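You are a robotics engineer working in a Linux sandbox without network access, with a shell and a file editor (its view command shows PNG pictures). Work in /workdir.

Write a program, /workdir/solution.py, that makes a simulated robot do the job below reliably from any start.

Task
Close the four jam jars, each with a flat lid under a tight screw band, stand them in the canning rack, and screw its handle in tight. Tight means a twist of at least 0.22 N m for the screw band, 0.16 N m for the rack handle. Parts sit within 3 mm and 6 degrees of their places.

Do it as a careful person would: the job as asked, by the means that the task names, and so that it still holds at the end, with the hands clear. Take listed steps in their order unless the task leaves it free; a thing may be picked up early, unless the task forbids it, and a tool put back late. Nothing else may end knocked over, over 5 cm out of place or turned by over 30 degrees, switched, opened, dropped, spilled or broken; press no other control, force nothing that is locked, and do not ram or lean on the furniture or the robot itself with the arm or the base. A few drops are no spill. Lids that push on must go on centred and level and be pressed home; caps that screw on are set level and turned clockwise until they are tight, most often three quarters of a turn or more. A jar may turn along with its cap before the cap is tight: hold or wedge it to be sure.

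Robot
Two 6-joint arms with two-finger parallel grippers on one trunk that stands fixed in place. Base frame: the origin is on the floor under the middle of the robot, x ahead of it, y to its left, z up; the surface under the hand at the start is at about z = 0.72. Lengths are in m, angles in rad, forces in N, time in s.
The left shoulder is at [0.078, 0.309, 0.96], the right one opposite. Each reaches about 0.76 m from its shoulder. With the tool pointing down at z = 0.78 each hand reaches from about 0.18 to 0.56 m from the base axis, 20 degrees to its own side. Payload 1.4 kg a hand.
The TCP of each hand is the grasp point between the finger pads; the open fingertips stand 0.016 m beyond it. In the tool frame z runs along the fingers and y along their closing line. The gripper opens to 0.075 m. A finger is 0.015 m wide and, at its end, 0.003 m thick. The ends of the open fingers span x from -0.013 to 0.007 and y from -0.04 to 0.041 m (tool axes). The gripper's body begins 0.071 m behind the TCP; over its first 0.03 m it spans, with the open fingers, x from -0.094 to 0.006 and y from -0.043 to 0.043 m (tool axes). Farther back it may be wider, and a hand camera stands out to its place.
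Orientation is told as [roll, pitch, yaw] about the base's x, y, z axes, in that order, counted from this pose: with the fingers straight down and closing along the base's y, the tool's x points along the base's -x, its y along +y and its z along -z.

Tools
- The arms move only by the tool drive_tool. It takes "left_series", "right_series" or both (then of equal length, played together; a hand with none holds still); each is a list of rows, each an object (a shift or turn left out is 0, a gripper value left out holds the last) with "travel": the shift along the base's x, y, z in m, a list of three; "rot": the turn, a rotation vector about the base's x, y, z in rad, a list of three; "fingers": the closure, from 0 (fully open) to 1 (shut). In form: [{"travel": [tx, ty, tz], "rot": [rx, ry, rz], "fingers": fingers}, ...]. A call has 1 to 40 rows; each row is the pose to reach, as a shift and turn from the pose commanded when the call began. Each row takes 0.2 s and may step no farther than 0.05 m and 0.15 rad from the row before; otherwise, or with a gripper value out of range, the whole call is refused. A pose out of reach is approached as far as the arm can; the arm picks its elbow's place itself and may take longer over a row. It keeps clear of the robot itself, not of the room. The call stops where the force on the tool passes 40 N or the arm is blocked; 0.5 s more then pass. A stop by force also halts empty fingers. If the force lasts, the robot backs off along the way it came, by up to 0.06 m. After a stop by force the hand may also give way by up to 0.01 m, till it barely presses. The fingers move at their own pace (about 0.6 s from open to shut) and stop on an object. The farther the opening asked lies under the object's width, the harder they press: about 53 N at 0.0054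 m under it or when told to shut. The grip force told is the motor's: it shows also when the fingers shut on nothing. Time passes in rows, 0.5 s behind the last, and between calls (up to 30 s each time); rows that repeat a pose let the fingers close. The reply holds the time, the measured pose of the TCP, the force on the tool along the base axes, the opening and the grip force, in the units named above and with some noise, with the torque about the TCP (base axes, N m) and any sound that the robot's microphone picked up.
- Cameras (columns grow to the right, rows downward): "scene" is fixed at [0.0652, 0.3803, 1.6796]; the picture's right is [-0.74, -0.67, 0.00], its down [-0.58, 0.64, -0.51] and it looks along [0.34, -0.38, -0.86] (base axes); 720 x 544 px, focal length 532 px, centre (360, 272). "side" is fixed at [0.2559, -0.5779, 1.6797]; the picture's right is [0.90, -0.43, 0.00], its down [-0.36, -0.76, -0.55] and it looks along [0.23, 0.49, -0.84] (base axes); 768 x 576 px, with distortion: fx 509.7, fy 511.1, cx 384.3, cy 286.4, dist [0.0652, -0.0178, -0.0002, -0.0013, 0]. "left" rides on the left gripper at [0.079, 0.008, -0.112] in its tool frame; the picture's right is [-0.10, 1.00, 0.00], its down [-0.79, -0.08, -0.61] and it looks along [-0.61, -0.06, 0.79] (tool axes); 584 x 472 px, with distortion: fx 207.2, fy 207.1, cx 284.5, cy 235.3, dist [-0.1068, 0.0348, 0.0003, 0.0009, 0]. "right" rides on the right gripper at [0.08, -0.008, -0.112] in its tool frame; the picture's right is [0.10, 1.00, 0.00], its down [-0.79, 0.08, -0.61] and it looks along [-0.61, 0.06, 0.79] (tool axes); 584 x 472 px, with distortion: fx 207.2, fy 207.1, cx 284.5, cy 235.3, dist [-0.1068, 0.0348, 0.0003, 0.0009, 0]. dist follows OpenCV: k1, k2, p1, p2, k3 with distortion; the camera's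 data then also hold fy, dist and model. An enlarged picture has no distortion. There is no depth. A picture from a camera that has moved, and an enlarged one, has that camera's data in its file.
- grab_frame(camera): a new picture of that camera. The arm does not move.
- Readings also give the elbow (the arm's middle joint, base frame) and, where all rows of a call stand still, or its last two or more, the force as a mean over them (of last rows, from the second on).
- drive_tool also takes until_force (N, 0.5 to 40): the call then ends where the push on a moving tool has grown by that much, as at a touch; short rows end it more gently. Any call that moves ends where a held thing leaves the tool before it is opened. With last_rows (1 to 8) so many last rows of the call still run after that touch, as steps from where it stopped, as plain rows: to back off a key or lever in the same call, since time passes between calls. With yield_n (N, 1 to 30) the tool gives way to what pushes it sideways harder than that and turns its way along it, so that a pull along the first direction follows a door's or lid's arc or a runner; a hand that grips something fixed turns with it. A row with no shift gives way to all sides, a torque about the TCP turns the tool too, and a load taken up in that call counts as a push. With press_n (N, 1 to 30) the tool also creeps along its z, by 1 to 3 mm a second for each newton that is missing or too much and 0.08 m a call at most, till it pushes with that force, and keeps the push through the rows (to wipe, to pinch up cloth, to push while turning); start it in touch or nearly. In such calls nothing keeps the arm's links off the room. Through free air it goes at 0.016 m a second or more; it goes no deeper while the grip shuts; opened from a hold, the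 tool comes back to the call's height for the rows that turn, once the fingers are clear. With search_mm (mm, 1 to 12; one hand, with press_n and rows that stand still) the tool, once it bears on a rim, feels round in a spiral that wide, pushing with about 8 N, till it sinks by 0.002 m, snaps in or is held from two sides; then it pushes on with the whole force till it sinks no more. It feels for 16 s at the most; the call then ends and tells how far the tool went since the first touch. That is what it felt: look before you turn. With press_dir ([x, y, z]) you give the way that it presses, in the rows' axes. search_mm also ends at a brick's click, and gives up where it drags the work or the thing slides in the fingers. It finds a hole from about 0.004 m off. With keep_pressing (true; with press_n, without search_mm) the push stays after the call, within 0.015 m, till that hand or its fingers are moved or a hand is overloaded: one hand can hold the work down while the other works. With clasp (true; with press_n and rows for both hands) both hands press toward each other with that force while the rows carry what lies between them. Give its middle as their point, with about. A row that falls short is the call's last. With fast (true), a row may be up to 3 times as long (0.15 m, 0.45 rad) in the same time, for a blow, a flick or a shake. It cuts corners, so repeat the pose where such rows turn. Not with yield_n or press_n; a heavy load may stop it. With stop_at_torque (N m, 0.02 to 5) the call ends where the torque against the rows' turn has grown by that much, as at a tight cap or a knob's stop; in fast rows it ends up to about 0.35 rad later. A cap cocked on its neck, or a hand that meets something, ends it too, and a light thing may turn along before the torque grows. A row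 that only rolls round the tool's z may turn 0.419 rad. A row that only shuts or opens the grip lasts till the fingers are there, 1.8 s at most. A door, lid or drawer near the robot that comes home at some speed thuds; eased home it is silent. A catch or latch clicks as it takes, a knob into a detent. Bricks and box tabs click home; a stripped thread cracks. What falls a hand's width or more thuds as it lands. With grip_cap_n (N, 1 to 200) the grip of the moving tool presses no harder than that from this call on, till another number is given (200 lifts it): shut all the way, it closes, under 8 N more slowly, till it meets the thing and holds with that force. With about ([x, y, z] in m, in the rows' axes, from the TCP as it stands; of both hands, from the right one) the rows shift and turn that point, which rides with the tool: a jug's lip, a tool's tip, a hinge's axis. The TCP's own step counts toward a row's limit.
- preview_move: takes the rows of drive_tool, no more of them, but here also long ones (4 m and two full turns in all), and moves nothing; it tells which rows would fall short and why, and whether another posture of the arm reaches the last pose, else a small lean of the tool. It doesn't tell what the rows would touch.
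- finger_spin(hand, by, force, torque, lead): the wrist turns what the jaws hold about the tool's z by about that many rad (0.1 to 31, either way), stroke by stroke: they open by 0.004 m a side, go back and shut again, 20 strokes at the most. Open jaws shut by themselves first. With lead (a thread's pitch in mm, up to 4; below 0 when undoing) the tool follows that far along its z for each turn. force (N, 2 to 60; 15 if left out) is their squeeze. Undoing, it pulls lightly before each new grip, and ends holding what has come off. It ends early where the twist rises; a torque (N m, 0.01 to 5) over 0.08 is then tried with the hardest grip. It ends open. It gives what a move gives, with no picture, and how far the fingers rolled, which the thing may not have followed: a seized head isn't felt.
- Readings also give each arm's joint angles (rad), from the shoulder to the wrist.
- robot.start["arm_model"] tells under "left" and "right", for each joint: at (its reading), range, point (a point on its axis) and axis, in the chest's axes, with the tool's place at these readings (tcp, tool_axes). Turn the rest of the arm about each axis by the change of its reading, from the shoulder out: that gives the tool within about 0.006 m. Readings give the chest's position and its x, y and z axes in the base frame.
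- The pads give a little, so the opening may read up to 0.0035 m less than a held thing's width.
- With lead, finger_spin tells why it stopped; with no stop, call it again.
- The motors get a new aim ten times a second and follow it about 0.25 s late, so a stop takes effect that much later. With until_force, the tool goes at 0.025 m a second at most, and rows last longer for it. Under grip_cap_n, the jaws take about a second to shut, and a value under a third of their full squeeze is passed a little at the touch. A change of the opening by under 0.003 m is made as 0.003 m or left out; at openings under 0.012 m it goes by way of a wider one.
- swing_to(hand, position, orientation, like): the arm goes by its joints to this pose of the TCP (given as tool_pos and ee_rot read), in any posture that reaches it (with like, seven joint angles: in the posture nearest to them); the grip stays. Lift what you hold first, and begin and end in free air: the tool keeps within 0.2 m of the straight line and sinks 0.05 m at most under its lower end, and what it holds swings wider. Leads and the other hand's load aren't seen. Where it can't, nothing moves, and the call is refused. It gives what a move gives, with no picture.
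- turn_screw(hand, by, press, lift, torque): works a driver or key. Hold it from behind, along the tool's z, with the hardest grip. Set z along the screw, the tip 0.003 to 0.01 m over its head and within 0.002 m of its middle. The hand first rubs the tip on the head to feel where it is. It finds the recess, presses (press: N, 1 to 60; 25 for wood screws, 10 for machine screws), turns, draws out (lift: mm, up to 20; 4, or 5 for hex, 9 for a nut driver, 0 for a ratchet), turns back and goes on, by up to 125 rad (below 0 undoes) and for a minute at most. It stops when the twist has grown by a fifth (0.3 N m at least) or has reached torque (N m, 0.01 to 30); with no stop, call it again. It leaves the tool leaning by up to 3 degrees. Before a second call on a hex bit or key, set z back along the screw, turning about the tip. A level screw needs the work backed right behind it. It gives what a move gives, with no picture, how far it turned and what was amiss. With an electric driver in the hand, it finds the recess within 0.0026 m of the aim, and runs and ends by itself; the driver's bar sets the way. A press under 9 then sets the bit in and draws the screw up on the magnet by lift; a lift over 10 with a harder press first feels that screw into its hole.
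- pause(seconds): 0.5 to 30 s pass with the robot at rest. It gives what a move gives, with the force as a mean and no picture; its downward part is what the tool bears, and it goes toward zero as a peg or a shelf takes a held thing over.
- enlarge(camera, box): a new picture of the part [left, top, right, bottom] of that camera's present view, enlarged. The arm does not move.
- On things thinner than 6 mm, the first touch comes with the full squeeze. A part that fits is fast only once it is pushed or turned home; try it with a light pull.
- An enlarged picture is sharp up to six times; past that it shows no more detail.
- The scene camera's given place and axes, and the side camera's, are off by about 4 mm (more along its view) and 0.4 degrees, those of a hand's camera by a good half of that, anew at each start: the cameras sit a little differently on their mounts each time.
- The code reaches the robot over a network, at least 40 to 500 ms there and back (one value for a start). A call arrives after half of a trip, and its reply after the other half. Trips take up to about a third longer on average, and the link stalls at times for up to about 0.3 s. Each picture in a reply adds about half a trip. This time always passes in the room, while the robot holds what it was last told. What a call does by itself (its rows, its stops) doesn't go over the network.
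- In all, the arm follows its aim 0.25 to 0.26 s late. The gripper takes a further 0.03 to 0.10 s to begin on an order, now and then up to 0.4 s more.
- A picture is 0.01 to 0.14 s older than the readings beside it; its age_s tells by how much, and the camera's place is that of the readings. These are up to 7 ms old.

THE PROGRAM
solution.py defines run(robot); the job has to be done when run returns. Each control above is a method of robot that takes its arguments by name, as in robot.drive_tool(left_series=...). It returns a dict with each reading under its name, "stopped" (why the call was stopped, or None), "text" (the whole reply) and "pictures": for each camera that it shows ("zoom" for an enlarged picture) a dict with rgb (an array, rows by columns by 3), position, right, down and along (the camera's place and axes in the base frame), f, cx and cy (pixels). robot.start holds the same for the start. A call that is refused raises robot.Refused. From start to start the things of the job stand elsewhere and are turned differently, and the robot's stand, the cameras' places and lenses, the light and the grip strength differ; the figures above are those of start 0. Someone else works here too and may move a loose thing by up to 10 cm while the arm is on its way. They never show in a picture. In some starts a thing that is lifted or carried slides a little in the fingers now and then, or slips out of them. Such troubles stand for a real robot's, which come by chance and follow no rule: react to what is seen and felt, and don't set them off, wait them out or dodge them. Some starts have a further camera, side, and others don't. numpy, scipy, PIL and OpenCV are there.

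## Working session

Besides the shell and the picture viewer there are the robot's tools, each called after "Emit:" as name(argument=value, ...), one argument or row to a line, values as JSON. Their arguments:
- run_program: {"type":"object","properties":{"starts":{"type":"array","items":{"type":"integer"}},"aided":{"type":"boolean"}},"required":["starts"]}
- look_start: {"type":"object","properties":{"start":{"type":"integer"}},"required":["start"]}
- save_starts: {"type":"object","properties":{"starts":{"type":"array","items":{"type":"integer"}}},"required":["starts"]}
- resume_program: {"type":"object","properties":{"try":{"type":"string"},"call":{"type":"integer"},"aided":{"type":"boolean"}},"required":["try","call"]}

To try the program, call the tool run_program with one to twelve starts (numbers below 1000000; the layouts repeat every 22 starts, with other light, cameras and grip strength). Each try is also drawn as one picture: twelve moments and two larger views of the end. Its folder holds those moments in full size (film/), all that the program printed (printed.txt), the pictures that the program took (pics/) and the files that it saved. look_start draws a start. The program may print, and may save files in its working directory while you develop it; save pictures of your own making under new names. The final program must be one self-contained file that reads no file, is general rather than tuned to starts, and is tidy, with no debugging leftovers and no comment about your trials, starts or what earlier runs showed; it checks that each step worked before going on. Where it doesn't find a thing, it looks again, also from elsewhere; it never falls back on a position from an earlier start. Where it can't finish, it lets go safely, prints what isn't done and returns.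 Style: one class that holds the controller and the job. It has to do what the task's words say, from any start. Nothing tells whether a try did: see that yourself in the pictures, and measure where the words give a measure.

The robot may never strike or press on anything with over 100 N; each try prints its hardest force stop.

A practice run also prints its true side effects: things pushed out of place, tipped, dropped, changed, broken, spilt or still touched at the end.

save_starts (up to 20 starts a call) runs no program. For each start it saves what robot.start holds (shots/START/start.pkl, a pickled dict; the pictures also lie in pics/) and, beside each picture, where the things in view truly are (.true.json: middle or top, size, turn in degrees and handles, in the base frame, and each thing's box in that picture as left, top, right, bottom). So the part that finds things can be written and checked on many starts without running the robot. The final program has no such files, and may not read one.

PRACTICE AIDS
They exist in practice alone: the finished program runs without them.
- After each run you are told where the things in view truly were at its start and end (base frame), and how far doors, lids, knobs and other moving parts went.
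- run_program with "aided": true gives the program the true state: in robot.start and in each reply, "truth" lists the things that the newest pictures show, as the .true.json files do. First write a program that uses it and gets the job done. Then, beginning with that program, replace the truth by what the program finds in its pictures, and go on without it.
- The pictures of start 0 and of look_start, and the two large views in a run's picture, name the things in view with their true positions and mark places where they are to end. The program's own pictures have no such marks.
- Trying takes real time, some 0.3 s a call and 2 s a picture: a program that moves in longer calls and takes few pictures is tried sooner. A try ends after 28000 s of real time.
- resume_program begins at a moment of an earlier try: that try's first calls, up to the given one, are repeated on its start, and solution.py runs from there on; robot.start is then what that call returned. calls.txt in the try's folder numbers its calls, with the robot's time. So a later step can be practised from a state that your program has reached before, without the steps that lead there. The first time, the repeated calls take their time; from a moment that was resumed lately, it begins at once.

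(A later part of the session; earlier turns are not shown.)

```bash
cd /workdir; cat src/a_geom.py src/b_see.py
```

```text
"""Closes four jam jars, stands them in the canning rack and screws in the rack's handle."""
from collections import namedtuple
from copy import copy
from operator import itemgetter

import cv2
import numpy as np
from scipy.optimize import least_squares
from scipy.spatial.transform import Rotation

UP = np.array([0.0, 0.0, 1.0])
TABLE_Z, RACK_Z, BOARD_Z = 0.72, 0.724, 0.736
first = itemgetter(0)


# ---------------------------------------------------------------- geometry

def unit(v):
    v = np.asarray(v, float)
    return v / np.maximum(np.linalg.norm(v, axis=-1, keepdims=True), 1e-12)


def dist(a, b=0.0):
    return float(np.linalg.norm(np.subtract(a, b)))


def rot(v):
    return Rotation.from_rotvec(np.reshape(v, (-1, 3))).as_matrix().reshape(np.shape(v) + (3,))


def rotvec(R):
    return Rotation.from_matrix(np.reshape(R, (-1, 3, 3))).as_rotvec().reshape(np.shape(R)[:-1])


def euler(order, *angles):
    angles = np.stack(np.broadcast_arrays(*angles), -1)
    return Rotation.from_euler(order, angles.reshape(-1, 3)).as_matrix().reshape(angles.shape + (3,))


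def heading(angle):
    return np.stack([np.cos(angle), np.sin(angle), np.zeros_like(angle)], -1)


def between(a, b):
    """The angle between two unit vectors."""
    return float(np.arccos(np.clip(np.dot(a, b), -1, 1)))


def align(a, b):
    """The shortest turn that takes unit vector a to unit vector b."""
    return rot(unit(np.cross(a, b) + 1e-9 * np.cross(a, [0.6, 0.8, 0.0])) * between(a, b))


def frame(p, R):
    """The 4 x 4 pose (or poses) with these places and axes."""
    p, R = np.asarray(p, float), np.asarray(R, float)
    T = np.zeros(np.broadcast_shapes(p.shape[:-1], R.shape[:-2]) + (4, 4))
    T[..., :3, :3], T[..., :3, 3], T[..., 3, 3] = R, p, 1
    return T


def inverse(T):
    return np.linalg.inv(T)


def carry(T, points):
    return np.asarray(points) @ T[:3, :3].T + T[:3, 3]


def shifted(T, shift):
    return frame(T[:3, 3] + shift, T[:3, :3])


def turned(T, turn, about):
    R = rot(turn)
    return frame(about + R @ (T[:3, 3] - about), R @ T[:3, :3])


# ---------------------------------------------------------------- seeing

class View:
    """A distortion-free picture, its camera's pose and its colour features."""

    def __init__(self, picture, pose=None):
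        self.pose = camera_pose(picture) if pose is None else pose
        self.f, self.middle = picture["f"], np.array([picture["cx"], picture["cy"]])
        self.rgb = cv2.GaussianBlur(picture["rgb"].astype(np.float32), (0, 0), 0.7)
        self.size = np.array(self.rgb.shape[1::-1])
        self.logs = np.log(self.rgb + 10)
        r, g, b = np.moveaxis(self.logs, -1, 0)
        red, gold = (r - g) - 0.5 * (g - b), (g - b) - 1.5 * (r - g)
        red, gold = (np.maximum(a - np.clip(np.median(a[::8, ::8]), -0.3, 0.4), 0) for a in (red, gold))
        self.features = np.dstack([np.log1p(3 * red), gold, b - r, (r + g + b) / 3])
        self.clear = np.zeros(self.rgb.shape[:2], np.uint8)
        self.clear[2:-2, 2:-2] = 1

    @property
    def eye(self):
        return self.pose[:3, 3]

    def project(self, points):
        """The pixel places and depths of points."""
        local = (points - self.eye) @ self.pose[:3, :3]
        depth = np.maximum(local[..., 2], 1e-3)
        return self.middle + self.f * local[..., :2] / depth[..., None], depth

    def rays(self, pixels):
        flat = (np.asarray(pixels, float) - self.middle) / self.f
        return unit(np.concatenate([flat, np.ones_like(flat[..., :1])], -1) @ self.pose[:3, :3].T)

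    def shows(self, pixels):
        column, row = np.moveaxis(np.clip(pixels, 0, self.size - 1).astype(int), -1, 0)
        return self.clear[row, column] > 0

    def cover(self, points):
        """Leaves out what lies behind the convex body with these corners."""
        pixels, depths = self.project(points)
        if depths.min() > 0.01:
            cv2.fillConvexPoly(self.clear, cv2.convexHull(np.clip(pixels, -20000, 20000).astype(np.int32)), 0)

    def without(self, hulls):
        """A copy that leaves out what lies behind these convex bodies."""
        view = copy(self)
        view.clear = self.clear.copy()
        for hull in hulls:
            view.cover(hull)
        return view

    def read(self, image, pixels):
        grid = (pixels - 0.5).astype(np.float32).reshape(-1, pixels.shape[-2], 2)
        values = cv2.remap(image, grid, None, cv2.INTER_LINEAR, borderMode=cv2.BORDER_REPLICATE)
        return values.reshape(pixels.shape[:-1] + (-1,))


def camera_pose(picture):
    axes = np.column_stack([picture["right"], picture["down"], picture["along"]])
    return frame(picture["position"], Rotation.from_matrix(axes).as_matrix())


def cue(red=0.0, gold=0.0, grey=0.0, light=0.0, any_step=0.0):
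    """Weights that make the step in the features across an edge (inside less outside) about 1."""
    return np.array([red, gold, grey, light, any_step])


def sharpness(inside, outside):
    """How unlike two colours are, from 0 to 1."""
    step = np.linalg.norm(inside - outside, axis=-1)
    return step / (step + 0.25)


class Shape:
    """A round part: the outline of a stack of cylinders and the circles on their faces.

    cylinders: (radius, bottom, top, cue); circles: (radius, height, cue, weight);
    glass: cylinders that hide nothing, as (radius, bottom, top, cue, weight).
    """

    enough = 0.7

    def __init__(self, cylinders, circles=(), glass=(), pitch=0.004):
        self.solids = np.array([c[:3] for c in cylinders])
        rows = []
        for r, low, high, colour, weight in [(*c, 1.0) for c in cylinders if c[3] is not None] + list(glass):
            rows += [(r, h, a, 0, 1, (low + high) / 2, weight, *colour)
                     for h in (low, high) for a in self.spread(r, pitch)]
            count = int((high - low) / pitch)
            rows += [(r, h, 0, side, 1, h, weight, *colour) for side in (-1, 1)
                     for h in low + (np.arange(count) + 0.5) * (high - low) / max(count, 1)]
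        for r, h, colour, weight in circles:
            rows += [(r, h, a, 0, 0, h, weight, *colour) for a in self.spread(r, pitch)]
        rows = np.array(rows)
        self.r, self.h, self.angle, self.side, self.outline, self.core, self.weight = rows.T[:7]
        self.cues = rows[:, 7:]

    @staticmethod
    def spread(radius, pitch):
        count = max(8, int(2 * np.pi * radius / pitch))
        return (np.arange(count) + 0.5) * 2 * np.pi / count

    def edges(self, places, turns, eye):
        """For each pose: edge points, their outward directions across the line of sight, weights."""
        axis = turns[:, :, 2]
        height = np.sum((eye - places) * axis, -1, keepdims=True)
        radial = eye - places - height * axis
        reach = np.linalg.norm(radial, axis=-1, keepdims=True) + 1e-9
        near = unit(radial + 1e-9 * turns[:, :, 0])
        angle = self.angle + self.side * np.arccos(np.minimum(self.r / reach, 1))
        cos, sin = np.cos(angle), np.sin(angle)
        local = np.stack([self.r * cos, self.r * sin, self.h + 0 * cos], -1)
        sight = np.stack([reach, 0 * reach, height], -1) - local
        along = np.where(self.side[:, None] == 0, np.stack([-sin, cos, 0 * cos], -1), UP)
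        out = unit(np.cross(sight, along))
        out *= np.sign(np.sum(out * (local - self.core[:, None] * UP), -1, keepdims=True))
        weight = self.weight * ((self.side == 0) | (reach > self.r)) * ~self.hidden(local, sight)
        weight = weight * np.linalg.norm(np.cross(unit(sight), along), axis=-1)
        axes = np.stack([near, np.cross(axis, near), axis], 1)
        return places[:, None] + local @ axes, out @ axes, weight

    def hidden(self, local, sight):
        hidden = np.zeros(local.shape[:-1], bool)
        rise = np.where(np.abs(sight[..., 2]) < 1e-9, 1e-9, sight[..., 2])
        flat, run = local[..., :2], sight[..., :2]
        nearest = -np.sum(flat * run, -1) / (np.sum(run * run, -1) + 1e-12)
        for r, low, high in self.solids:
            a, b = (low + 1e-4 - local[..., 2]) / rise, (high - 1e-4 - local[..., 2]) / rise
            start, end = np.minimum(a, b), np.maximum(a, b)
            start = np.where(self.outline > 0, start, np.maximum(start, 0))
            gap = np.linalg.norm(flat + run * np.clip(nearest, start, end)[..., None], axis=-1)
            hidden |= (start < end) & (gap < r - 5e-5)
        return hidden


class Pattern:
    """Edges that are fixed on a thing, given as outlines with the direction of their outside."""

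    def __init__(self, starts, ends, outs, colour, count=1, enough=0.7):
        starts, ends, self.enough = np.array(starts), np.array(ends), enough
        shares = (np.arange(count) + 0.5)[:, None, None] / count
        self.points = (starts + shares * (ends - starts)).reshape(-1, 3)
        self.alongs, self.outs = np.tile(ends - starts, (count, 1)), np.tile(outs, (count, 1))
        self.cues = np.tile(colour, (len(self.points), 1))

    def edges(self, places, turns, eye):
        axes = turns.transpose(0, 2, 1)
        points = places[:, None] + self.points @ axes
        out = unit(np.cross(eye - points, self.alongs @ axes))
        out *= np.sign(np.sum(out * (self.outs @ axes), -1, keepdims=True))
        return points, out, np.ones(points.shape[:2])


def contrast(shape, places, turns, view, width):
    """How plainly the edges of each pose show (up to 1), and which share of them is in view."""
    points, out, weight = shape.edges(places, turns, view.eye)
    inner, outer = view.project(points - width * out)[0], view.project(points + width * out)[0]
    step = np.sum((view.read(view.features, inner) - view.read(view.features, outer)) * shape.cues[:, :4], -1)
    if shape.cues[:, 4].any():
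        along = (outer - inner)[..., ::-1] * [0.5, -0.5]
        samples = [view.read(view.logs, pixels) for pixels in (inner, outer, inner - along, inner + along)]
        step += shape.cues[:, 4] * (sharpness(*samples[:2]) - sharpness(*samples[2:]))
    seen = weight * view.shows(inner) * view.shows(outer)
    total = seen.sum(-1) + 1e-9
    return np.sum(seen * np.clip(step, -0.5, 1), -1) / total, total / (weight.sum(-1) + 1e-9)


def edge_equations(shape, pose, view, width):
    """Normal equations for the shift and turn that bring the shape's edges onto those seen."""
    points, out, weight = (a[0] for a in shape.edges(pose[None, :3, 3], pose[None, :3, :3], view.eye))
    keep = weight >= min(weight.max(), 1e-9)
    points, out, weight, cues = points[keep], out[keep], weight[keep], shape.cues[keep]
    width = max(width, 2.5 * dist(pose[:3, 3], view.eye) / view.f)
    offsets = np.linspace(-1.6, 1.6, 17) * width
    pixels = view.project(points[:, None] + offsets[:, None] * out[:, None])[0]
    level = np.sum(view.read(view.features, pixels) * cues[:, None, :4], -1)
    colours, logs = view.read(view.rgb, pixels), view.read(view.logs, pixels)
    drop = np.maximum(level[:, :-2] - level[:, 2:] + cues[:, 4:] * sharpness(logs[:, :-2], logs[:, 2:]), 0)
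    drop *= np.exp(-0.5 * (offsets[1:-1] / width) ** 2)
    mass = drop * np.linalg.norm(colours[:, :-2] - colours[:, 2:], axis=-1) + 1e-9
    mass /= mass.sum(1, keepdims=True)
    miss = mass @ offsets[1:-1]
    spread = mass @ offsets[1:-1] ** 2 - miss ** 2
    weight = weight * view.shows(pixels).all(1) * np.clip(2.5 * drop.max(1), 0, 1) ** 2
    weight = weight / (1 + (miss / (0.5 * width)) ** 2) / (spread + (0.3 * width) ** 2)
    rows = np.hstack([out, np.cross(points - pose[:3, 3], out)])
    return rows.T @ (weight[:, None] * rows), rows.T @ (weight * miss)


def fit(shape, pose, views, prior, slack, widths=(0.003, 0.002, 0.001, 0.0005)):
    """Draws a pose onto the edges in the views; slack is how far it may stray from the prior."""
    stiffness = np.diag(1 / np.square(slack))
    for width in np.repeat(widths, 3):
        normal = stiffness.copy()
        pull = stiffness @ np.r_[prior[:3, 3] - pose[:3, 3], rotvec(prior[:3, :3] @ pose[:3, :3].T)]
        for view in views:
            A, b = edge_equations(shape, pose, view, width)
            normal, pull = normal + A, pull + b
        step = np.linalg.solve(normal, pull)
        pose = frame(pose[:3, 3] + step[:3], rot(step[3:]) @ pose[:3, :3])
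    return pose


def judge(shape, pose, views):
    """The contrast of one pose, as a mean over the views by how much of it each shows.

    As cameras disagree a little, each of several views may shift the pose by a few millimetres.
    """
    found = []
    for view in views:
        own = fit(shape, pose, [view], pose, [0.0004] * 3 + [1e-3] * 3, (0.002, 0.0007)) if len(views) > 1 else pose
        width = max(0.001, 1.5 * dist(pose[:3, 3], view.eye) / view.f)
        found.append(contrast(shape, own[None, :3, 3], own[None, :3, :3], view, width))
    score, share = np.array(found)[..., 0].T
    return float(score @ share / max(share.sum(), shape.enough))


def scatter(pose, slack, count):
    """Poses drawn at random round one."""
    noise = np.random.default_rng(count).uniform(-1, 1, (count, 6)) * slack
    noise[0] = 0
    return pose[:3, 3] + noise[:, :3], rot(noise[:, 3:]) @ pose[:3, :3]


def search(shape, places, turns, views, slack, width=0.003, tries=4):
    """Refines the most promising of many poses; gives the best one and its contrast."""
    scores = 0
    for view in views:
        score, share = contrast(shape, places, turns, view, width)
        scores = scores + score * np.minimum(1, share / shape.enough)
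    starts = [frame(places[i], turns[i]) for i in np.argsort(-scores)[:tries]]
    widths = np.geomspace(width, 0.0005, 4)
    poses = [fit(shape, start, views, start, slack, widths) for start in starts]
    return max(((pose, judge(shape, pose, views)) for pose in poses), key=lambda found: found[1])
```

```bash
cd /workdir; cat src/c_shapes.py src/d_arm.py
```

```text
JAM, BRASS, STEEL = cue(red=1.0, light=-0.8, any_step=0.7), cue(gold=1.8), cue(grey=2.5)
HOLE, KNOB, EDGE = cue(grey=-0.8, light=-0.6), cue(grey=1.4, light=-0.45), cue(any_step=1.0)
METAL, OPENING, BLACK = 0.6 * STEEL + EDGE, 0.5 * HOLE + EDGE, cue(grey=0.7, light=-0.7) + EDGE / 2
JAM_BODY = [(0.0256, -0.027, 0.0148, JAM), (0.0235, 0.0148, 0.0172, None), (0.0214, 0.0172, 0.025, JAM)]
GLASS = (0.0277, -0.031, 0.0155, cue(red=0.4, light=-0.6) + EDGE, 0.4)
JAR = Shape(JAM_BODY, [(0.0215, 0.025, cue(red=0.6) + 1.6 * EDGE, 2.0)], [GLASS])
BANDED_JAR = Shape([*JAM_BODY, (0.028, 0.023, 0.037, METAL)], [(0.0209, 0.037, OPENING, 1.0)], [GLASS])
LID = Shape([(0.02465, 0.0, 0.0007, None)], [(0.0206, 0.002, EDGE, 0.7), (0.01905, 0.0007, EDGE, 0.7)],
            [(0.02465, 0.0007, 0.002, BRASS + 0.7 * EDGE, 1.0)], pitch=0.003)
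BAND = Shape([(0.0275, -0.007, 0.007, None)], [(0.02666, 0.007, METAL, 0.7), (0.0209, 0.007, OPENING, 1.0)],
             pitch=0.003)
HANDLE = Shape([(0.0077, -0.051, -0.036, METAL), (0.0038, -0.036, 0.025, METAL), (0.0149, 0.029, 0.045, BLACK),
                (0.011, 0.045, 0.051, BLACK)], pitch=0.003)
PLATE = Shape([(0.098, -0.004, 0.0, STEEL)], pitch=0.012)
HOLE_PLACES = np.vstack([r * heading(np.arange(n) * 2 * np.pi / n)
                         for r, n in ((0.026, 8), (0.046, 16), (0.066, 20), (0.085, 28))])
HOLE_RIM = np.tile(heading(np.arange(6) * np.pi / 3), (len(HOLE_PLACES), 1))
HOLE_EDGES = np.repeat(HOLE_PLACES, 6, 0) + 0.003 * HOLE_RIM
HOLES = Pattern(HOLE_EDGES - 1e-4 * np.cross(UP, HOLE_RIM), HOLE_EDGES + 1e-4 * np.cross(UP, HOLE_RIM),
                HOLE_RIM, cue(light=-0.9), enough=0.15)
BOARD_HALF, SIDES = np.array([0.14, 0.135, 0.008]), heading(np.arange(4) * np.pi / 2)
BOARD = Pattern(*((SIDES + UP + 0.9 * end * np.cross(UP, SIDES)) * BOARD_HALF for end in (-1, 1)), SIDES,
                cue(grey=1.8, light=0.8), count=12)


def finger_outline(gap):
    """The edges of both fingertips as the hand's own camera sees them, in the tool's frame."""
    line = np.array([(-17.5, 0, 3), (-4, 0, 15), (6, 0, 15), (6, 2.5, 15), (6, 4.7, 3), (6, 7, -10)]) / 1000
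    line[:, 1] += gap / 2
    outs = np.array([(0, -1, 0), (0, -1, 0), (0, 0, 1), (0, 1, 0), (0, 1, 0)])
    starts, ends, outs = (np.vstack([a, a * [1, -1, 1]]) for a in (line[:-1], line[1:], outs))
    return Pattern(starts, ends, outs, KNOB, count=8)


def fit_rack(views, guess, shift, turn, yaw):
    """The rack's pose near a guess: first by its plate's rim, then by the pattern of its holes."""
    slack = np.array([shift, shift, shift, turn, turn, 1e-4])
    pose, _ = search(PLATE, *scatter(guess, slack, 800), views, slack, width=0.008, tries=2)
    fine = [0.002, 0.002, 0.001, 0.01, 0.01, yaw]
    return search(HOLES, *scatter(pose, fine, 300), views, slack + [0, 0, 0, 0, 0, 0.05], tries=2)


# ---------------------------------------------------------------- the arms

OPEN = 0.075
DOWN = np.diag([-1.0, 1.0, -1.0])
UPPER_ARM, FOREARM, FOREARM_BEND, WRIST = 0.264, 0.25224, 0.2402, 0.074
WRIST_TO_TCP = np.array([0.044, 0.0, 0.1662])
JOINT_RANGE = np.array([[-1.4, 1.4], [-1.536, 2.059], [0.4, 3.054], [-1.536, 1.536], [0.035, 3.107],
                        [-2.059, 2.059]])
JOINT_DRAG = np.radians([0.15, 0.8, 0.3, 0.45, 0.4, 0.2])
JOINT_STIFFNESS = np.array([80.0, 80.0, 80.0, 10.0, 10.0, 10.0])
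CREEPING = np.array([0, 0, 0, 1, 1, 1])
JOINT_PLAY = np.radians([0.14, 0.05, 0.01, 0.01, 0.07, 0.05])
# the robot's own beam, trunk and arm posts: how far they reach to the front, the sides and the top
ROBOT_BODY = ((0.178, 0.5, 0.86), (0.165, 0.13, 2.0), (0.125, 0.37, 1.1))


def closure(gap):
    return float(np.clip(1 - gap / OPEN, 0, 1))


def hand_turn(bearing, tilt, spin=0.0):
    """The hand's axes when it points down, spun about itself and then tilted toward a bearing."""
    return euler("ZYZ", bearing, -tilt, spin) @ DOWN


def hand_balls(gap):
    """Balls (x, y, z, radius) that fill the fingers, the palm, the wrist and the camera."""
    rungs = ((14.5, -3.5, 3), (8, -11, 4), (0, -19, 5.5), (-10, -28, 7), (-20, -37, 10), (-33, -60, 16),
             (-46, -84, 22))
    balls = [(x, side * (500 * gap + thick / 2), z, thick / 2) for z, back, thick in rungs
             for x in np.linspace(back, 6 - thick / 2, 3) for side in (-1, 1)]
    balls += [(x, y, -63, 12) for x in (-83, -44, -5) for y in (-45, -15, 15, 45)]
    balls += [(-44, 0, -100, 30), (-44, 0, -135, 30), (-44, 0, -166, 40), (45, 0, -115, 12), (88, 0, -119, 20)]
    return np.array(balls) / 1000


def box(*spans):
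    return np.stack(np.meshgrid(*spans), -1).reshape(-1, 3)


def hand_hulls(gap):
    """The corners of the two fingers, the palm, the wrist and the camera's bracket."""
    finger = np.vstack([box((back, 7.5), (-0.7, thick), z)
                        for z, back, thick in ((17, -6, 4), (-20, -44, 11), (-46, -96, 24))]) + [0, 500 * gap, 0]
    return [hull / 1000 for hull in (finger, finger * [1, -1, 1], box((-96, 7), (-66, 66), (-50, -75)),
                                     box((-80, -8), (-40, 40), (-75, -210)), box((-10, 110), (-28, 28), (-95, -145)))]


class Arm:
    """One arm's kinematics, and how its true pose differs from what its motors tell.

    The errors are the joints' zero points, the shoulder's place and lean, the camera's place
    and lean on the hand, and the links' sag; they are estimated from sightings of the rack.
    """

    USUAL = np.r_[np.zeros(9), np.radians([0, -1, 0]), np.zeros(6), np.radians([0.4, 0.5, -0.2, 0.2, 0.5, 0.45])]
    DOUBT = np.r_[np.radians([1.5, 1, 1, 3, 2.5, 3]), 0.015, 0.012, 0.004, np.radians([0.25, 0.3, 0.1]),
                  0.003, 0.002, 0.003, np.radians([0.2] * 3), np.radians([0.1, 0.4, 0.4, 0.1, 0.15, 0.1])]

    extent = 0.2

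    def __init__(self, name, side):
        self.name, self.side = name, side
        self.shoulder = np.array([0.06, 0.3 * side, 0.96])
        self.usual, self.doubt, self.errors = self.USUAL.copy(), self.DOUBT.copy(), self.USUAL.copy()
        self.sightings, self.ready = [], False
        self.joints, self.play, self.gap = None, np.zeros(6), OPEN
        self.command, self.bend, self.unsure = None, np.zeros(6), np.full(6, 0.5)
        self.held, self.pinch, self.grip = None, None, None

    def forward(self, q):
        """The pose that the readings tell at joint angles q."""
        swing, shoulder, elbow, wrist, tip, roll = np.moveaxis(q, -1, 0)
        forearm, lean = shoulder + elbow - FOREARM_BEND, np.pi - shoulder - elbow - wrist
        out = 0.02 + UPPER_ARM * np.sin(shoulder) + FOREARM * np.sin(forearm) + WRIST * np.sin(lean)
        up = UPPER_ARM * np.cos(shoulder) + FOREARM * np.cos(forearm) - WRIST * np.cos(lean)
        R = euler("ZYX", -self.side * swing, -lean, self.side * (tip - np.pi / 2))
        R = R @ rot(self.side * roll[..., None] * UP) @ DOWN
        wrist_place = out[..., None] * heading(-self.side * swing) + up[..., None] * UP
        return frame(self.shoulder + wrist_place + R @ WRIST_TO_TCP, R)

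    def backward(self, T):
        """The joint angles at which the readings tell pose T; the elbow is straight if it is too far."""
        x, z = T[..., :3, 0], T[..., :3, 2]
        wrist_place = T[..., :3, 3] - T[..., :3, :3] @ WRIST_TO_TCP - self.shoulder
        bearing = np.arctan2(wrist_place[..., 1], wrist_place[..., 0])
        outward, across = heading(bearing), heading(bearing + np.pi / 2)
        aside = np.sum(z * across, -1)
        link = unit(z - aside[..., None] * across)
        joint = wrist_place - WRIST * link
        out, up = np.sum(joint * outward, -1) - 0.02, joint[..., 2]
        bend = np.arccos(np.clip((out ** 2 + up ** 2 - UPPER_ARM ** 2 - FOREARM ** 2)
                                 / (2 * UPPER_ARM * FOREARM), -1, 1))
        shoulder = np.arctan2(out, up) - np.arctan2(FOREARM * np.sin(bend), UPPER_ARM + FOREARM * np.cos(bend))
        lean = np.arctan2(np.sum(link * outward, -1), -link[..., 2])
        pivot = np.cross(link, across)
        roll = np.arctan2(np.sum(x * np.cross(z, pivot), -1), -np.sum(x * pivot, -1))
        elbow = bend + FOREARM_BEND
        return np.stack([-self.side * bearing, shoulder, elbow, np.pi - lean - shoulder - elbow,
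                         np.pi / 2 + self.side * np.arcsin(np.clip(aside, -1, 1)), self.side * roll], -1)

    def joint_errors(self, q, errors):
        _, shoulder, elbow, wrist, tip, _ = np.moveaxis(q, -1, 0)
        forearm, lean = np.sin(shoulder + elbow - FOREARM_BEND), np.sin(shoulder + elbow + wrist)
        k, zero = errors[18:], 0 * lean
        return errors[:6] + np.stack([zero, k[0] * np.sin(shoulder) + k[1] * forearm,
                                      k[2] * forearm + k[3] * lean, k[4] * lean, k[5] * np.cos(tip), zero], -1)

    def base(self, errors):
        R = rot(errors[9:12])
        return frame(errors[6:9] + self.shoulder - R @ self.shoulder, R)

    def pose_at(self, q, errors=None):
        """The hand's true pose at joint readings q."""
        errors = self.errors if errors is None else errors
        return self.base(errors) @ self.forward(q + self.joint_errors(q, errors))

    def joints_for(self, T):
        """The joint readings at which the hand truly has pose T."""
        q = self.backward(inverse(self.base(self.errors)) @ T)
        return q - self.joint_errors(q - self.errors[:6], self.errors)

    def mount(self, errors=None):
        errors = self.errors if errors is None else errors
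        return frame(errors[12:15], rot(errors[15:18]))

    @staticmethod
    def room(q):
        """How far joint angles stay from the nearest end of their ranges."""
        return np.minimum(q - JOINT_RANGE[:, 0], JOINT_RANGE[:, 1] - q).min(-1)

    def body_room(self, q):
        """How far the hand stays from the robot's own body at these joint angles."""
        poses, balls = self.forward(q), hand_balls(OPEN)
        x, y, z = (poses[..., k, 3:] + poses[..., k, :3] @ balls[:, :3].T for k in range(3))
        outside = np.min([np.max([x - front, np.abs(y) - side, z - top], 0) for front, side, top in ROBOT_BODY], 0)
        return (outside - balls[:, 3]).min(-1)

    @property
    def pose(self):
        return self.pose_at(self.joints + self.play)

    @property
    def place(self):
        return self.pose[:3, 3]

    def distance(self, points):
        """How far points lie outside the hand."""
        balls = hand_balls(self.gap)
        local = carry(inverse(self.pose), points)
        squares = np.sum(local ** 2, -1)[..., None] - 2 * local @ balls[:, :3].T + np.sum(balls[:, :3] ** 2, 1)
        return (np.sqrt(np.abs(squares)) - balls[:, 3]).min(-1)

    def hulls(self):
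        """The corners of the convex pieces of the hand and then of the links."""
        swing, shoulder, elbow = self.joints[:3]
        angles = np.array([np.pi / 2, shoulder, shoulder + elbow - FOREARM_BEND])[:, None]
        links = np.sin(angles) * heading(-self.side * swing) + np.cos(angles) * UP
        joints = self.shoulder + np.cumsum(links * [[0.02], [UPPER_ARM], [FOREARM]], 0)
        joints = np.vstack([joints, carry(self.pose, -WRIST_TO_TCP)])[:, None] + box(*[(-0.045, 0.045)] * 3)
        return [carry(self.pose, hull) for hull in hand_hulls(self.gap)] + list(np.hstack([joints[:-1], joints[1:]]))

    def bearing(self, place):
        return float(np.arctan2(place[1] - self.shoulder[1], place[0] - self.shoulder[0]))

    def read(self, reply):
        turn = euler("xyz", *reply[self.name + "_ee_rot"])
        joints = self.backward(frame(reply[self.name + "_tool_pos"], turn @ DOWN))
        if self.joints is not None:
            self.play = np.clip(self.play - (joints - self.joints), -JOINT_PLAY, JOINT_PLAY)
        self.joints, self.gap = joints, reply[self.name + "_finger_gap"]
        self.force = np.array(reply[self.name + "_ft_force"])
        self.torque = np.array(reply[self.name + "_ft_torque"])

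    def leads(self, path):
        """How far the command has to be ahead along a path of joint angles to make up for friction."""
        lead, leads = np.clip(self.command - self.joints - self.bend, -2 * JOINT_DRAG, 2 * JOINT_DRAG), []
        for step in np.diff(path, axis=0, prepend=[self.joints]):
            way = np.sign(step)
            lead = lead + way * np.clip(JOINT_DRAG - way * lead, 0, 8 * np.abs(step))
            leads.append(lead)
        return np.array(leads)

    def bends(self, q, push, twist):
        """How far the command has to be ahead of the soft joints to push down and to twist what is held."""
        if not push and not twist:
            return np.zeros_like(q)
        poses = self.pose_at(q[..., None, :] + 1e-4 * np.eye(7, 6))
        heights = poses[..., 2, :] @ [0, 0, 0.01, 1]
        work = push * (heights[..., 6:] - heights[..., :6])
        if twist:
            turns = rotvec(poses[..., 6:, :3, :3].swapaxes(-1, -2) @ poses[..., :6, :3, :3])
            work = work - twist * turns @ self.grip[:3, 2]
        return work / 1e-4 / JOINT_STIFFNESS

    def trim(self, sliding, lead):
        """Corrects the tracked command after a free move: on average the joints rest a lead behind it."""
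        self.command = self.command + sliding * self.unsure * (self.joints + lead - self.command)
        self.unsure = np.where(sliding, np.maximum(self.unsure / (1 + self.unsure), 0.08), self.unsure)

    def calibrate(self):
        """Fits the errors to the sightings; gives how far each of them is then still off."""
        joints, seen, truly = (np.array(a) for a in zip(*self.sightings))

        def misses(errors):
            found = self.pose_at(joints, errors) @ self.mount(errors) @ seen
            turn = rotvec(found[:, :3, :3] @ truly[:, :3, :3].transpose(0, 2, 1))
            return np.hstack([(found[:, :3, 3] - truly[:, :3, 3]) / 0.0006, turn / np.radians(0.1)])

        best = least_squares(lambda x: np.r_[misses(self.usual + x * self.doubt).ravel(), x],
                             (self.errors - self.usual) / self.doubt)
        self.errors = self.usual + best.x * self.doubt
        return np.abs(misses(self.errors)).max(1)
```

```bash
cd /workdir; cat src/e_world.py src/e_z_find.py
```

```text
# ---------------------------------------------------------------- the things

BODIES = {
    "jar": [(0.028, -0.033, 0.018), (0.0255, 0.018, 0.033)],
    "lid": [(0.025, -0.002, 0.002)],
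    "band": [(0.0285, -0.007, 0.007)],
    "handle": [(0.008, -0.051, -0.033), (0.005, -0.033, 0.025), (0.016, 0.025, 0.051)],
    "rack": [(0.098, -0.004, 0.0), (0.01, 0.0, 0.022)],
}
RINGS = 0.044 * np.array([(1, 1, 0), (-1, 1, 0), (-1, -1, 0), (1, -1, 0)])
LOOSE = ("jar", "band", "lid", "handle")
BARE, LIDDED, BANDED = range(3)
# how high over a jar's middle a lid lies, a band rests on its thread and a band is home
LID_SEAT, BAND_START, BAND_SEAT = 0.033, 0.036, 0.030
# how high over the rack's plate the handle's middle is when it is home
HANDLE_SEAT = 0.06
# the shape that a thing is known by, and the least contrast that counts
MARKS = {"jar": (JAR, 0.38), "lid": (LID, 0.3), "band": (BAND, 0.5), "handle": (HANDLE, 0.3),
         "rack": (HOLES, 0.45), "board": (BOARD, 0.25)}


class Thing:
    """A part of the job: its kind and pose, and for a jar how far its closing has got."""

    def __init__(self, kind, pose, stage=BARE):
        self.kind, self.pose = kind, pose
        self.stage, self.cap, self.screwed, self.tight = stage, LID_SEAT, 0.0, False

    @property
    def place(self):
        return self.pose[:3, 3]

    @property
    def axis(self):
        return self.pose[:3, 2]

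    @property
    def upright(self):
        return self.axis[2] > 0.98

    @property
    def extent(self):
        return {"board": 0.2, "rack": 0.1}.get(self.kind, 0.055)

    @property
    def pinch(self):
        if self.stage == BANDED and self.upright:
            return PINCH["closed jar"]._replace(height=self.cap)
        return PINCH[self.kind]

    @property
    def foot(self):
        """The middle of its lower end, in its own frame."""
        return BODIES[self.kind][0][1] * UP

    def mark(self):
        """The shape to know it by, the least contrast that counts, and how far along its axis the shape sits."""
        if self.stage == BANDED and self.axis[2] < 0.8:
            return BANDED_JAR, 0.32, 0.0
        return (*MARKS[(self.kind, "lid", "band")[self.stage]], self.cap if self.stage else 0.0)

    def slack(self):
        """How far a look may correct its place and its axes, as it rests."""
        if self.kind in ("rack", "board"):
            return np.array([0.005, 0.005, 0.002 if self.kind == "rack" else 1e-4, 1e-4, 1e-4, 0.05])
        if self.kind == "jar" and self.upright:
            return np.array([0.005, 0.005, 0.003 if self.stage else 0.0004, *[0.01 if self.stage == BANDED else 1e-4] * 3])
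        return np.array([0.005, 0.005, 0.002, *[0.01 if self.upright else 0.05] * 3])

    def match(self, places, turns, views, slack, width=0.003, tries=4):
        """The pose near one of these that fits the views best, and how plainly it shows: from 1 up it counts."""
        shape, least, height = self.mark()
        pose, score = search(shape, places + height * turns[:, :, 2], turns, views, slack, width, tries)
        return shifted(pose, -height * pose[:3, 2]), score / least

    def locate(self, views):
        """Looks for it where it was and then round about, and takes on its pose; tells if it is seen."""
        slack = self.slack()
        found = self.match(*scatter(self.pose, slack, 200), views, slack, 0.002)
        if found[1] < 1.5:
            farther = self.match(*scatter(self.pose, slack * [5, 5, 1, 3, 3, 3], 1500), views, slack)
            found = farther if farther[1] > found[1] + 0.3 else found
        if found[1] < 1:
            return False
        pose, before = found[0], self.pose
        if self.stage == BANDED and self.upright:
            band = carry(pose, self.cap * UP)
            self.cap = self.cap if self.tight else band[2] - before[2, 3]
            pose = frame(band - self.cap * UP, np.eye(3))
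        if self.kind != "handle" and between(pose[:3, 2], UP) < 0.05:
            pose = frame(pose[:3, 3], align(pose[:3, 2], UP) @ pose[:3, :3])
        turn = pose[:3, :3] if self.kind in ("rack", "board") else align(before[:3, 2], pose[:3, 2]) @ before[:3, :3]
        self.pose = frame(pose[:3, 3], turn)
        return True

    def cylinders(self):
        """(middle, radius, half height) of the cylinders that it fills, in its own frame."""
        solids = [((low + high) / 2 * UP, r, (high - low) / 2) for r, low, high in BODIES[self.kind]]
        if self.kind == "rack":
            solids += [(ring + 0.0155 * UP, 0.034, 0.0155) for ring in RINGS]
        if self.stage > BARE:
            solids.append((0.029 * UP, 0.0285 if self.stage > LIDDED else 0.025, 0.007))
        return solids

    def corners(self, margin=0.0):
        """Points on the rims of its cylinders, in its own frame."""
        ring = heading(np.arange(12) * np.pi / 6)
        return np.vstack([middle + (r + margin) * ring + end * (half + margin) * UP
                          for middle, r, half in self.cylinders() for end in (-1, 1)])

    def hulls(self):
        """The corners of the convex pieces that hide what lies behind it, in its own frame."""
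        if self.kind != "band":
            return [self.corners(0.001)]
        wall = box((0.019, 0.0305), 0, (-0.008, 0.008)) @ rot(np.arange(13)[:, None] * np.pi / 6 * UP)
        return np.hstack([wall[:-1], wall[1:]])

    def distance(self, points):
        """How far points lie outside it."""
        local = (points - self.place) @ self.pose[:3, :3]
        if self.kind == "board":
            return box_distance(np.abs(local) - BOARD_HALF)
        return np.min([box_distance(np.stack([np.linalg.norm((local - middle)[..., :2], axis=-1) - r,
                                              np.abs(local[..., 2] - middle[2]) - half], -1))
                       for middle, r, half in self.cylinders()], 0)


def box_distance(beyond):
    return np.linalg.norm(np.maximum(beyond, 0), axis=-1) + np.minimum(beyond.max(-1), 0)


def clearance(poses, balls, things, floor=TABLE_Z):
    """How far balls that ride on each pose stay from the table and from the things."""
    points = poses[:, None, :3, 3] + balls[:, :3] @ poses[:, :3, :3].transpose(0, 2, 1)
    least = (points[..., 2] - floor - balls[:, 3]).min(1)
    for thing in things:
        near = np.sum((points - thing.place) ** 2, -1) < (thing.extent + balls[:, 3] + 0.03) ** 2
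        if near.any():
            free = np.full(near.shape, np.inf)
            free[near] = thing.distance(points[near])
            least = np.minimum(least, (free - balls[:, 3]).min(1))
    return least


# where on its axis a thing is pinched, how far beyond the TCP that is, its width, the opening, the squeeze,
# and how far the hand may be tilted from its axis
Pinch = namedtuple("Pinch", "height depth width gap force tilt")
PINCH = {"jar": Pinch(0.005, 0.005, 0.055, OPEN, 45, 2.4), "closed jar": Pinch(0.03, 0.009, 0.0555, OPEN, 200, 0.9),
         "lid": Pinch(0.0, 0.0095, 0.049, 0.068, 15, 0.8), "band": Pinch(0.0, 0.012, 0.0555, OPEN, 30, 0.8),
         "handle": Pinch(0.037, 0.005, 0.031, 0.056, 200, 2.4)}
# how a thing can rest on the table: the height of its middle and its tilt
RESTING = {"jar": [(0.033, 0.0), (0.028, np.pi / 2)], "lid": [(0.002, 0.0)], "band": [(0.007, 0.0)],
           "handle": [(0.0135, 1.47)]}
STEP = np.radians(7.5)
AROUND, TILTS = STEP * np.arange(48), STEP * np.arange(-18, 19)


def grips(pinch):
    """The hand's poses in a thing's frame: by tilt from its axis, and by the angle round it."""
    turns = hand_turn(AROUND, TILTS[np.abs(TILTS) <= pinch.tilt, None])
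    return frame(pinch.height * UP - turns @ [-0.001, 0, pinch.depth], turns)


def centred(grip):
    """A thing's pose in the hand once the fingers have closed on it."""
    axis = grip[:3, 2]
    return frame(grip[:3, 3] * [1, 0, 1], align(axis, unit(axis * [1, 0, 1])) @ grip[:3, :3])


def spun(pose, angles):
    """A pose, turned about its own axis."""
    return pose @ frame(np.zeros(3), rot(np.asarray(angles)[..., None] * UP))


def way_out(poses):
    """The direction in which open fingers leave a thing: upward, but across their closing line."""
    closing = poses[..., :3, 1]
    return unit(UP - closing[..., 2:] * closing)


PECKS = np.vstack([np.zeros(3), 0.002 * heading(np.radians([0, 120, 240, 300, 60, 180])),
                   0.0037 * heading(np.radians(np.arange(12) * 30))])
BAND_TURN, BAND_TWIST, HANDLE_TWIST = np.radians(540), 0.6, 0.45


# ---------------------------------------------------------------- finding things

AREA, CELL = np.array([[0.16, -0.74], [0.88, 0.54]]), 0.003
# a way to rest: the least and most height of the middle, the least and most tilt, and how unlikely it is
Rest = namedtuple("Rest", "low high least most odd", defaults=(0, 0, 0))
# how a thing is looked for: its kind and stage, how far along its axis its blob lies, the steps in colour that
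# make the blob, as (inner radius, outer radius, cue), and its ways to rest
Form = namedtuple("Form", "kind stage height steps rests")
RING = [(0.014, 0.024, cue(light=-1.5)), (0.024, 0.036, STEEL), (0.012, 0.036, STEEL)]
DISC = [(0.016, 0.032, 1.2 * BRASS), (0.008, 0.032, 1.2 * BRASS)]
CAP = [(0.014, 0.025, BRASS), (0.024, 0.036, STEEL)]
RED, BALL = [(0.016, 0.044, cue(red=1.0, light=-0.35))], [(0.007, 0.024, KNOB)]
STANDING = [Rest(0.753, 0.753), Rest(0.769, 0.769)]
FALLEN = [Rest(0.7475, 0.7475, 1.57, 1.57, 0.1), Rest(0.7635, 0.7635, 1.57, 1.57, 0.1),
          Rest(0.747, 0.77, 0.2, 1.9, 0.2), Rest(0.753, 0.753, np.pi, np.pi, 0.3)]
FORMS = [Form("jar", BANDED, 0.037, CAP, [Rest(0.75, 0.756), Rest(0.766, 0.772)]),
         Form("jar", BANDED, 0.0, RED, FALLEN), Form("jar", LIDDED, 0.035, DISC, STANDING),
         Form("jar", BARE, 0.0, RED, STANDING + FALLEN),
         Form("band", BARE, 0.007, RING, [Rest(0.727, 0.727), Rest(0.743, 0.743), Rest(0.73, 0.75, 0.1, 0.7, 0.15),
                                          Rest(0.785, 0.797, 0, 0.5, 0.15)]),
         Form("lid", BARE, 0.0, DISC, [Rest(0.722, 0.722), Rest(0.738, 0.738), Rest(0.747, 0.747),
                                       Rest(0.725, 0.749, 0, 0.6, 0.3), Rest(0.785, 0.79, 0, 0.2, 0.15)]),
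         Form("handle", BARE, 0.038, BALL, [Rest(0.73, 0.752, 1.35, 1.55, 0.1), Rest(0.73, 0.752, 1.2, 1.85, 0.15),
                                            Rest(0.78, 0.79)])]


def leads(form, view):
    """Places where the view shows a blob of this form, with their strengths."""
    x, y = np.meshgrid(*(np.arange(a, b, CELL) for a, b in AREA.T), indexing="ij")
    places = np.stack([x, y, form.rests[0].high + 0.004 + form.height * (not form.rests[0].most) + 0 * x], -1)
    pixels = view.project(places)[0]
    across = view.pose[:3, :2].T if form.steps is RED or form.steps is BALL else np.eye(3)[:2]
    slopes = np.stack([view.project(places + 0.01 * way)[0] - pixels for way in across], -1) / 0.01
    strength = np.zeros(x.shape, np.float32)
    for inner, outer, colour in form.steps:
        level = np.where(view.clear, view.features @ colour[:4], np.nan).astype(np.float32)
        for way in heading(AROUND[::3])[:, :2]:
            step = slopes[..., 0] * way[0] + slopes[..., 1] * way[1]
            inside, outside = (view.read(level, pixels + r * step)[..., 0] for r in (inner, outer))
            strength += np.nan_to_num(np.clip(inside - outside, -0.3, 1)) / (16 * len(form.steps))
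    strength = cv2.GaussianBlur(strength, (0, 0), form.steps[0][0] / CELL / (2 if form.steps is RED else 20))
    peaks = (strength > 0.3) & (strength >= cv2.dilate(strength, np.ones((13, 13))))
    return list(zip(strength[peaks], places[peaks]))


def resting_poses(form, rest, place, eye, spread):
    """Poses in one way of resting in which the blob of a form would be seen near a place."""
    random, (low, high, least, most, _) = np.random.default_rng(0), rest
    count = 700 if 0 < most < np.pi else 150
    turns = rot(random.uniform(least, most, (count, 1)) * heading(random.uniform(0, 2 * np.pi, count)))
    blob, sight = turns[:, :, 2] * form.height, (place - eye) / (place - eye)[2]
    places = place + sight * (random.uniform(low, high, count) + blob[:, 2] - place[2])[:, None] - blob
    return places + random.uniform(-spread, spread, places.shape) * [1, 1, 0], turns


def best_views(views, place, count=3):
    """The views that show a place largest, each from another standpoint."""
    chosen, round_it = [], place + 0.02 * SIDES
    for view in sorted(views, key=lambda view: dist(view.eye, place) / view.f / unit(view.eye - place)[2]):
        if view.shows(view.project(round_it)[0]).sum() > 2 and all(dist(view.eye, v.eye) > 0.02 for v in chosen):
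            chosen.append(view)
    return chosen[:count]


def unrest(thing, known):
    """How far a thing would hang in the air, or stick in the table or in what is known."""
    corners = carry(thing.pose, thing.corners())
    gaps = np.sort([np.min(corners[:, 2]) - TABLE_Z, *(other.distance(corners).min() for other in known)])
    propped = thing.kind == "jar" and 0.1 < abs(thing.axis[2]) < 0.99
    lacking = min(gaps[1] - 0.004, 0.005) if propped else 0
    return max(gaps[0] - (0.012 if thing.kind == "lid" else 0.004), -0.004 - gaps[0], lacking, 0)


def explain(form, views, known, place, eye, spread):
    """The thing of this form that best explains a blob, as (plainness, thing)."""
    options = []
    for rest in form.rests:
        places, turns = resting_poses(form, rest, place, eye, spread)
        thing = Thing(form.kind, frame(places[0], turns[0]), form.stage)
        lean, tilted = min(rest.most - rest.least, 0.05) + 1e-4, 0 < rest.most < np.pi
        slack = [0.01, 0.01, 0.0005 + (rest.high - rest.low) / 10, lean, lean, 0.1 if tilted else 1e-4]
        thing.pose, plainness = thing.match(places, turns, views, slack, 0.004, 4 if tilted else 1)
        options.append((plainness - rest.odd - 60 * unrest(thing, known), thing))
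        if form.steps is RED and len(options) == 2 and max(options, key=first)[0] > 1.55:
            break
    return max(options, key=first)


def find(form, views, known, most):
    """What looks like this form at its most telling blobs, as (plainness, thing)."""
    found, tried = [], []
    blobs = [(strength, place, view.eye) for view in views for strength, place in leads(form, view)]
    for _, place, eye in sorted(blobs, key=first, reverse=True):
        if len(found) == most or any(dist(np.cross(unit(place - eye), other - place)) < 0.024 for other in tried):
            continue
        showing = best_views(views, place)
        if showing:
            best = explain(form, showing, known, place, eye, 0.5 * form.steps[0][0] + 0.003)
            tried.append(place)
            if best[0] > 0.6 and (best[0] < 1.5 or not best[1].upright):
                place = carry(best[1].pose, form.height * UP)
                best = max(best, explain(form, best_views(views, place) or showing, known, place, eye, 0.002), key=first)
            if best[0] > 1.2:
                tried.append(carry(best[1].pose, form.height * UP))
            found.append(best)
    return found


def find_board(views, side):
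    guess = frame([0.55, 0.3 * side, BOARD_Z - BOARD_HALF[2]], np.eye(3))
    poses = scatter(guess, [0.13, 0.25, 0, 0, 0, 0.7], 5000)
    return Thing("board", search(BOARD, *poses, views, [0.03, 0.03, 1e-4, 1e-4, 1e-4, 0.2], 0.012, 6)[0])
```

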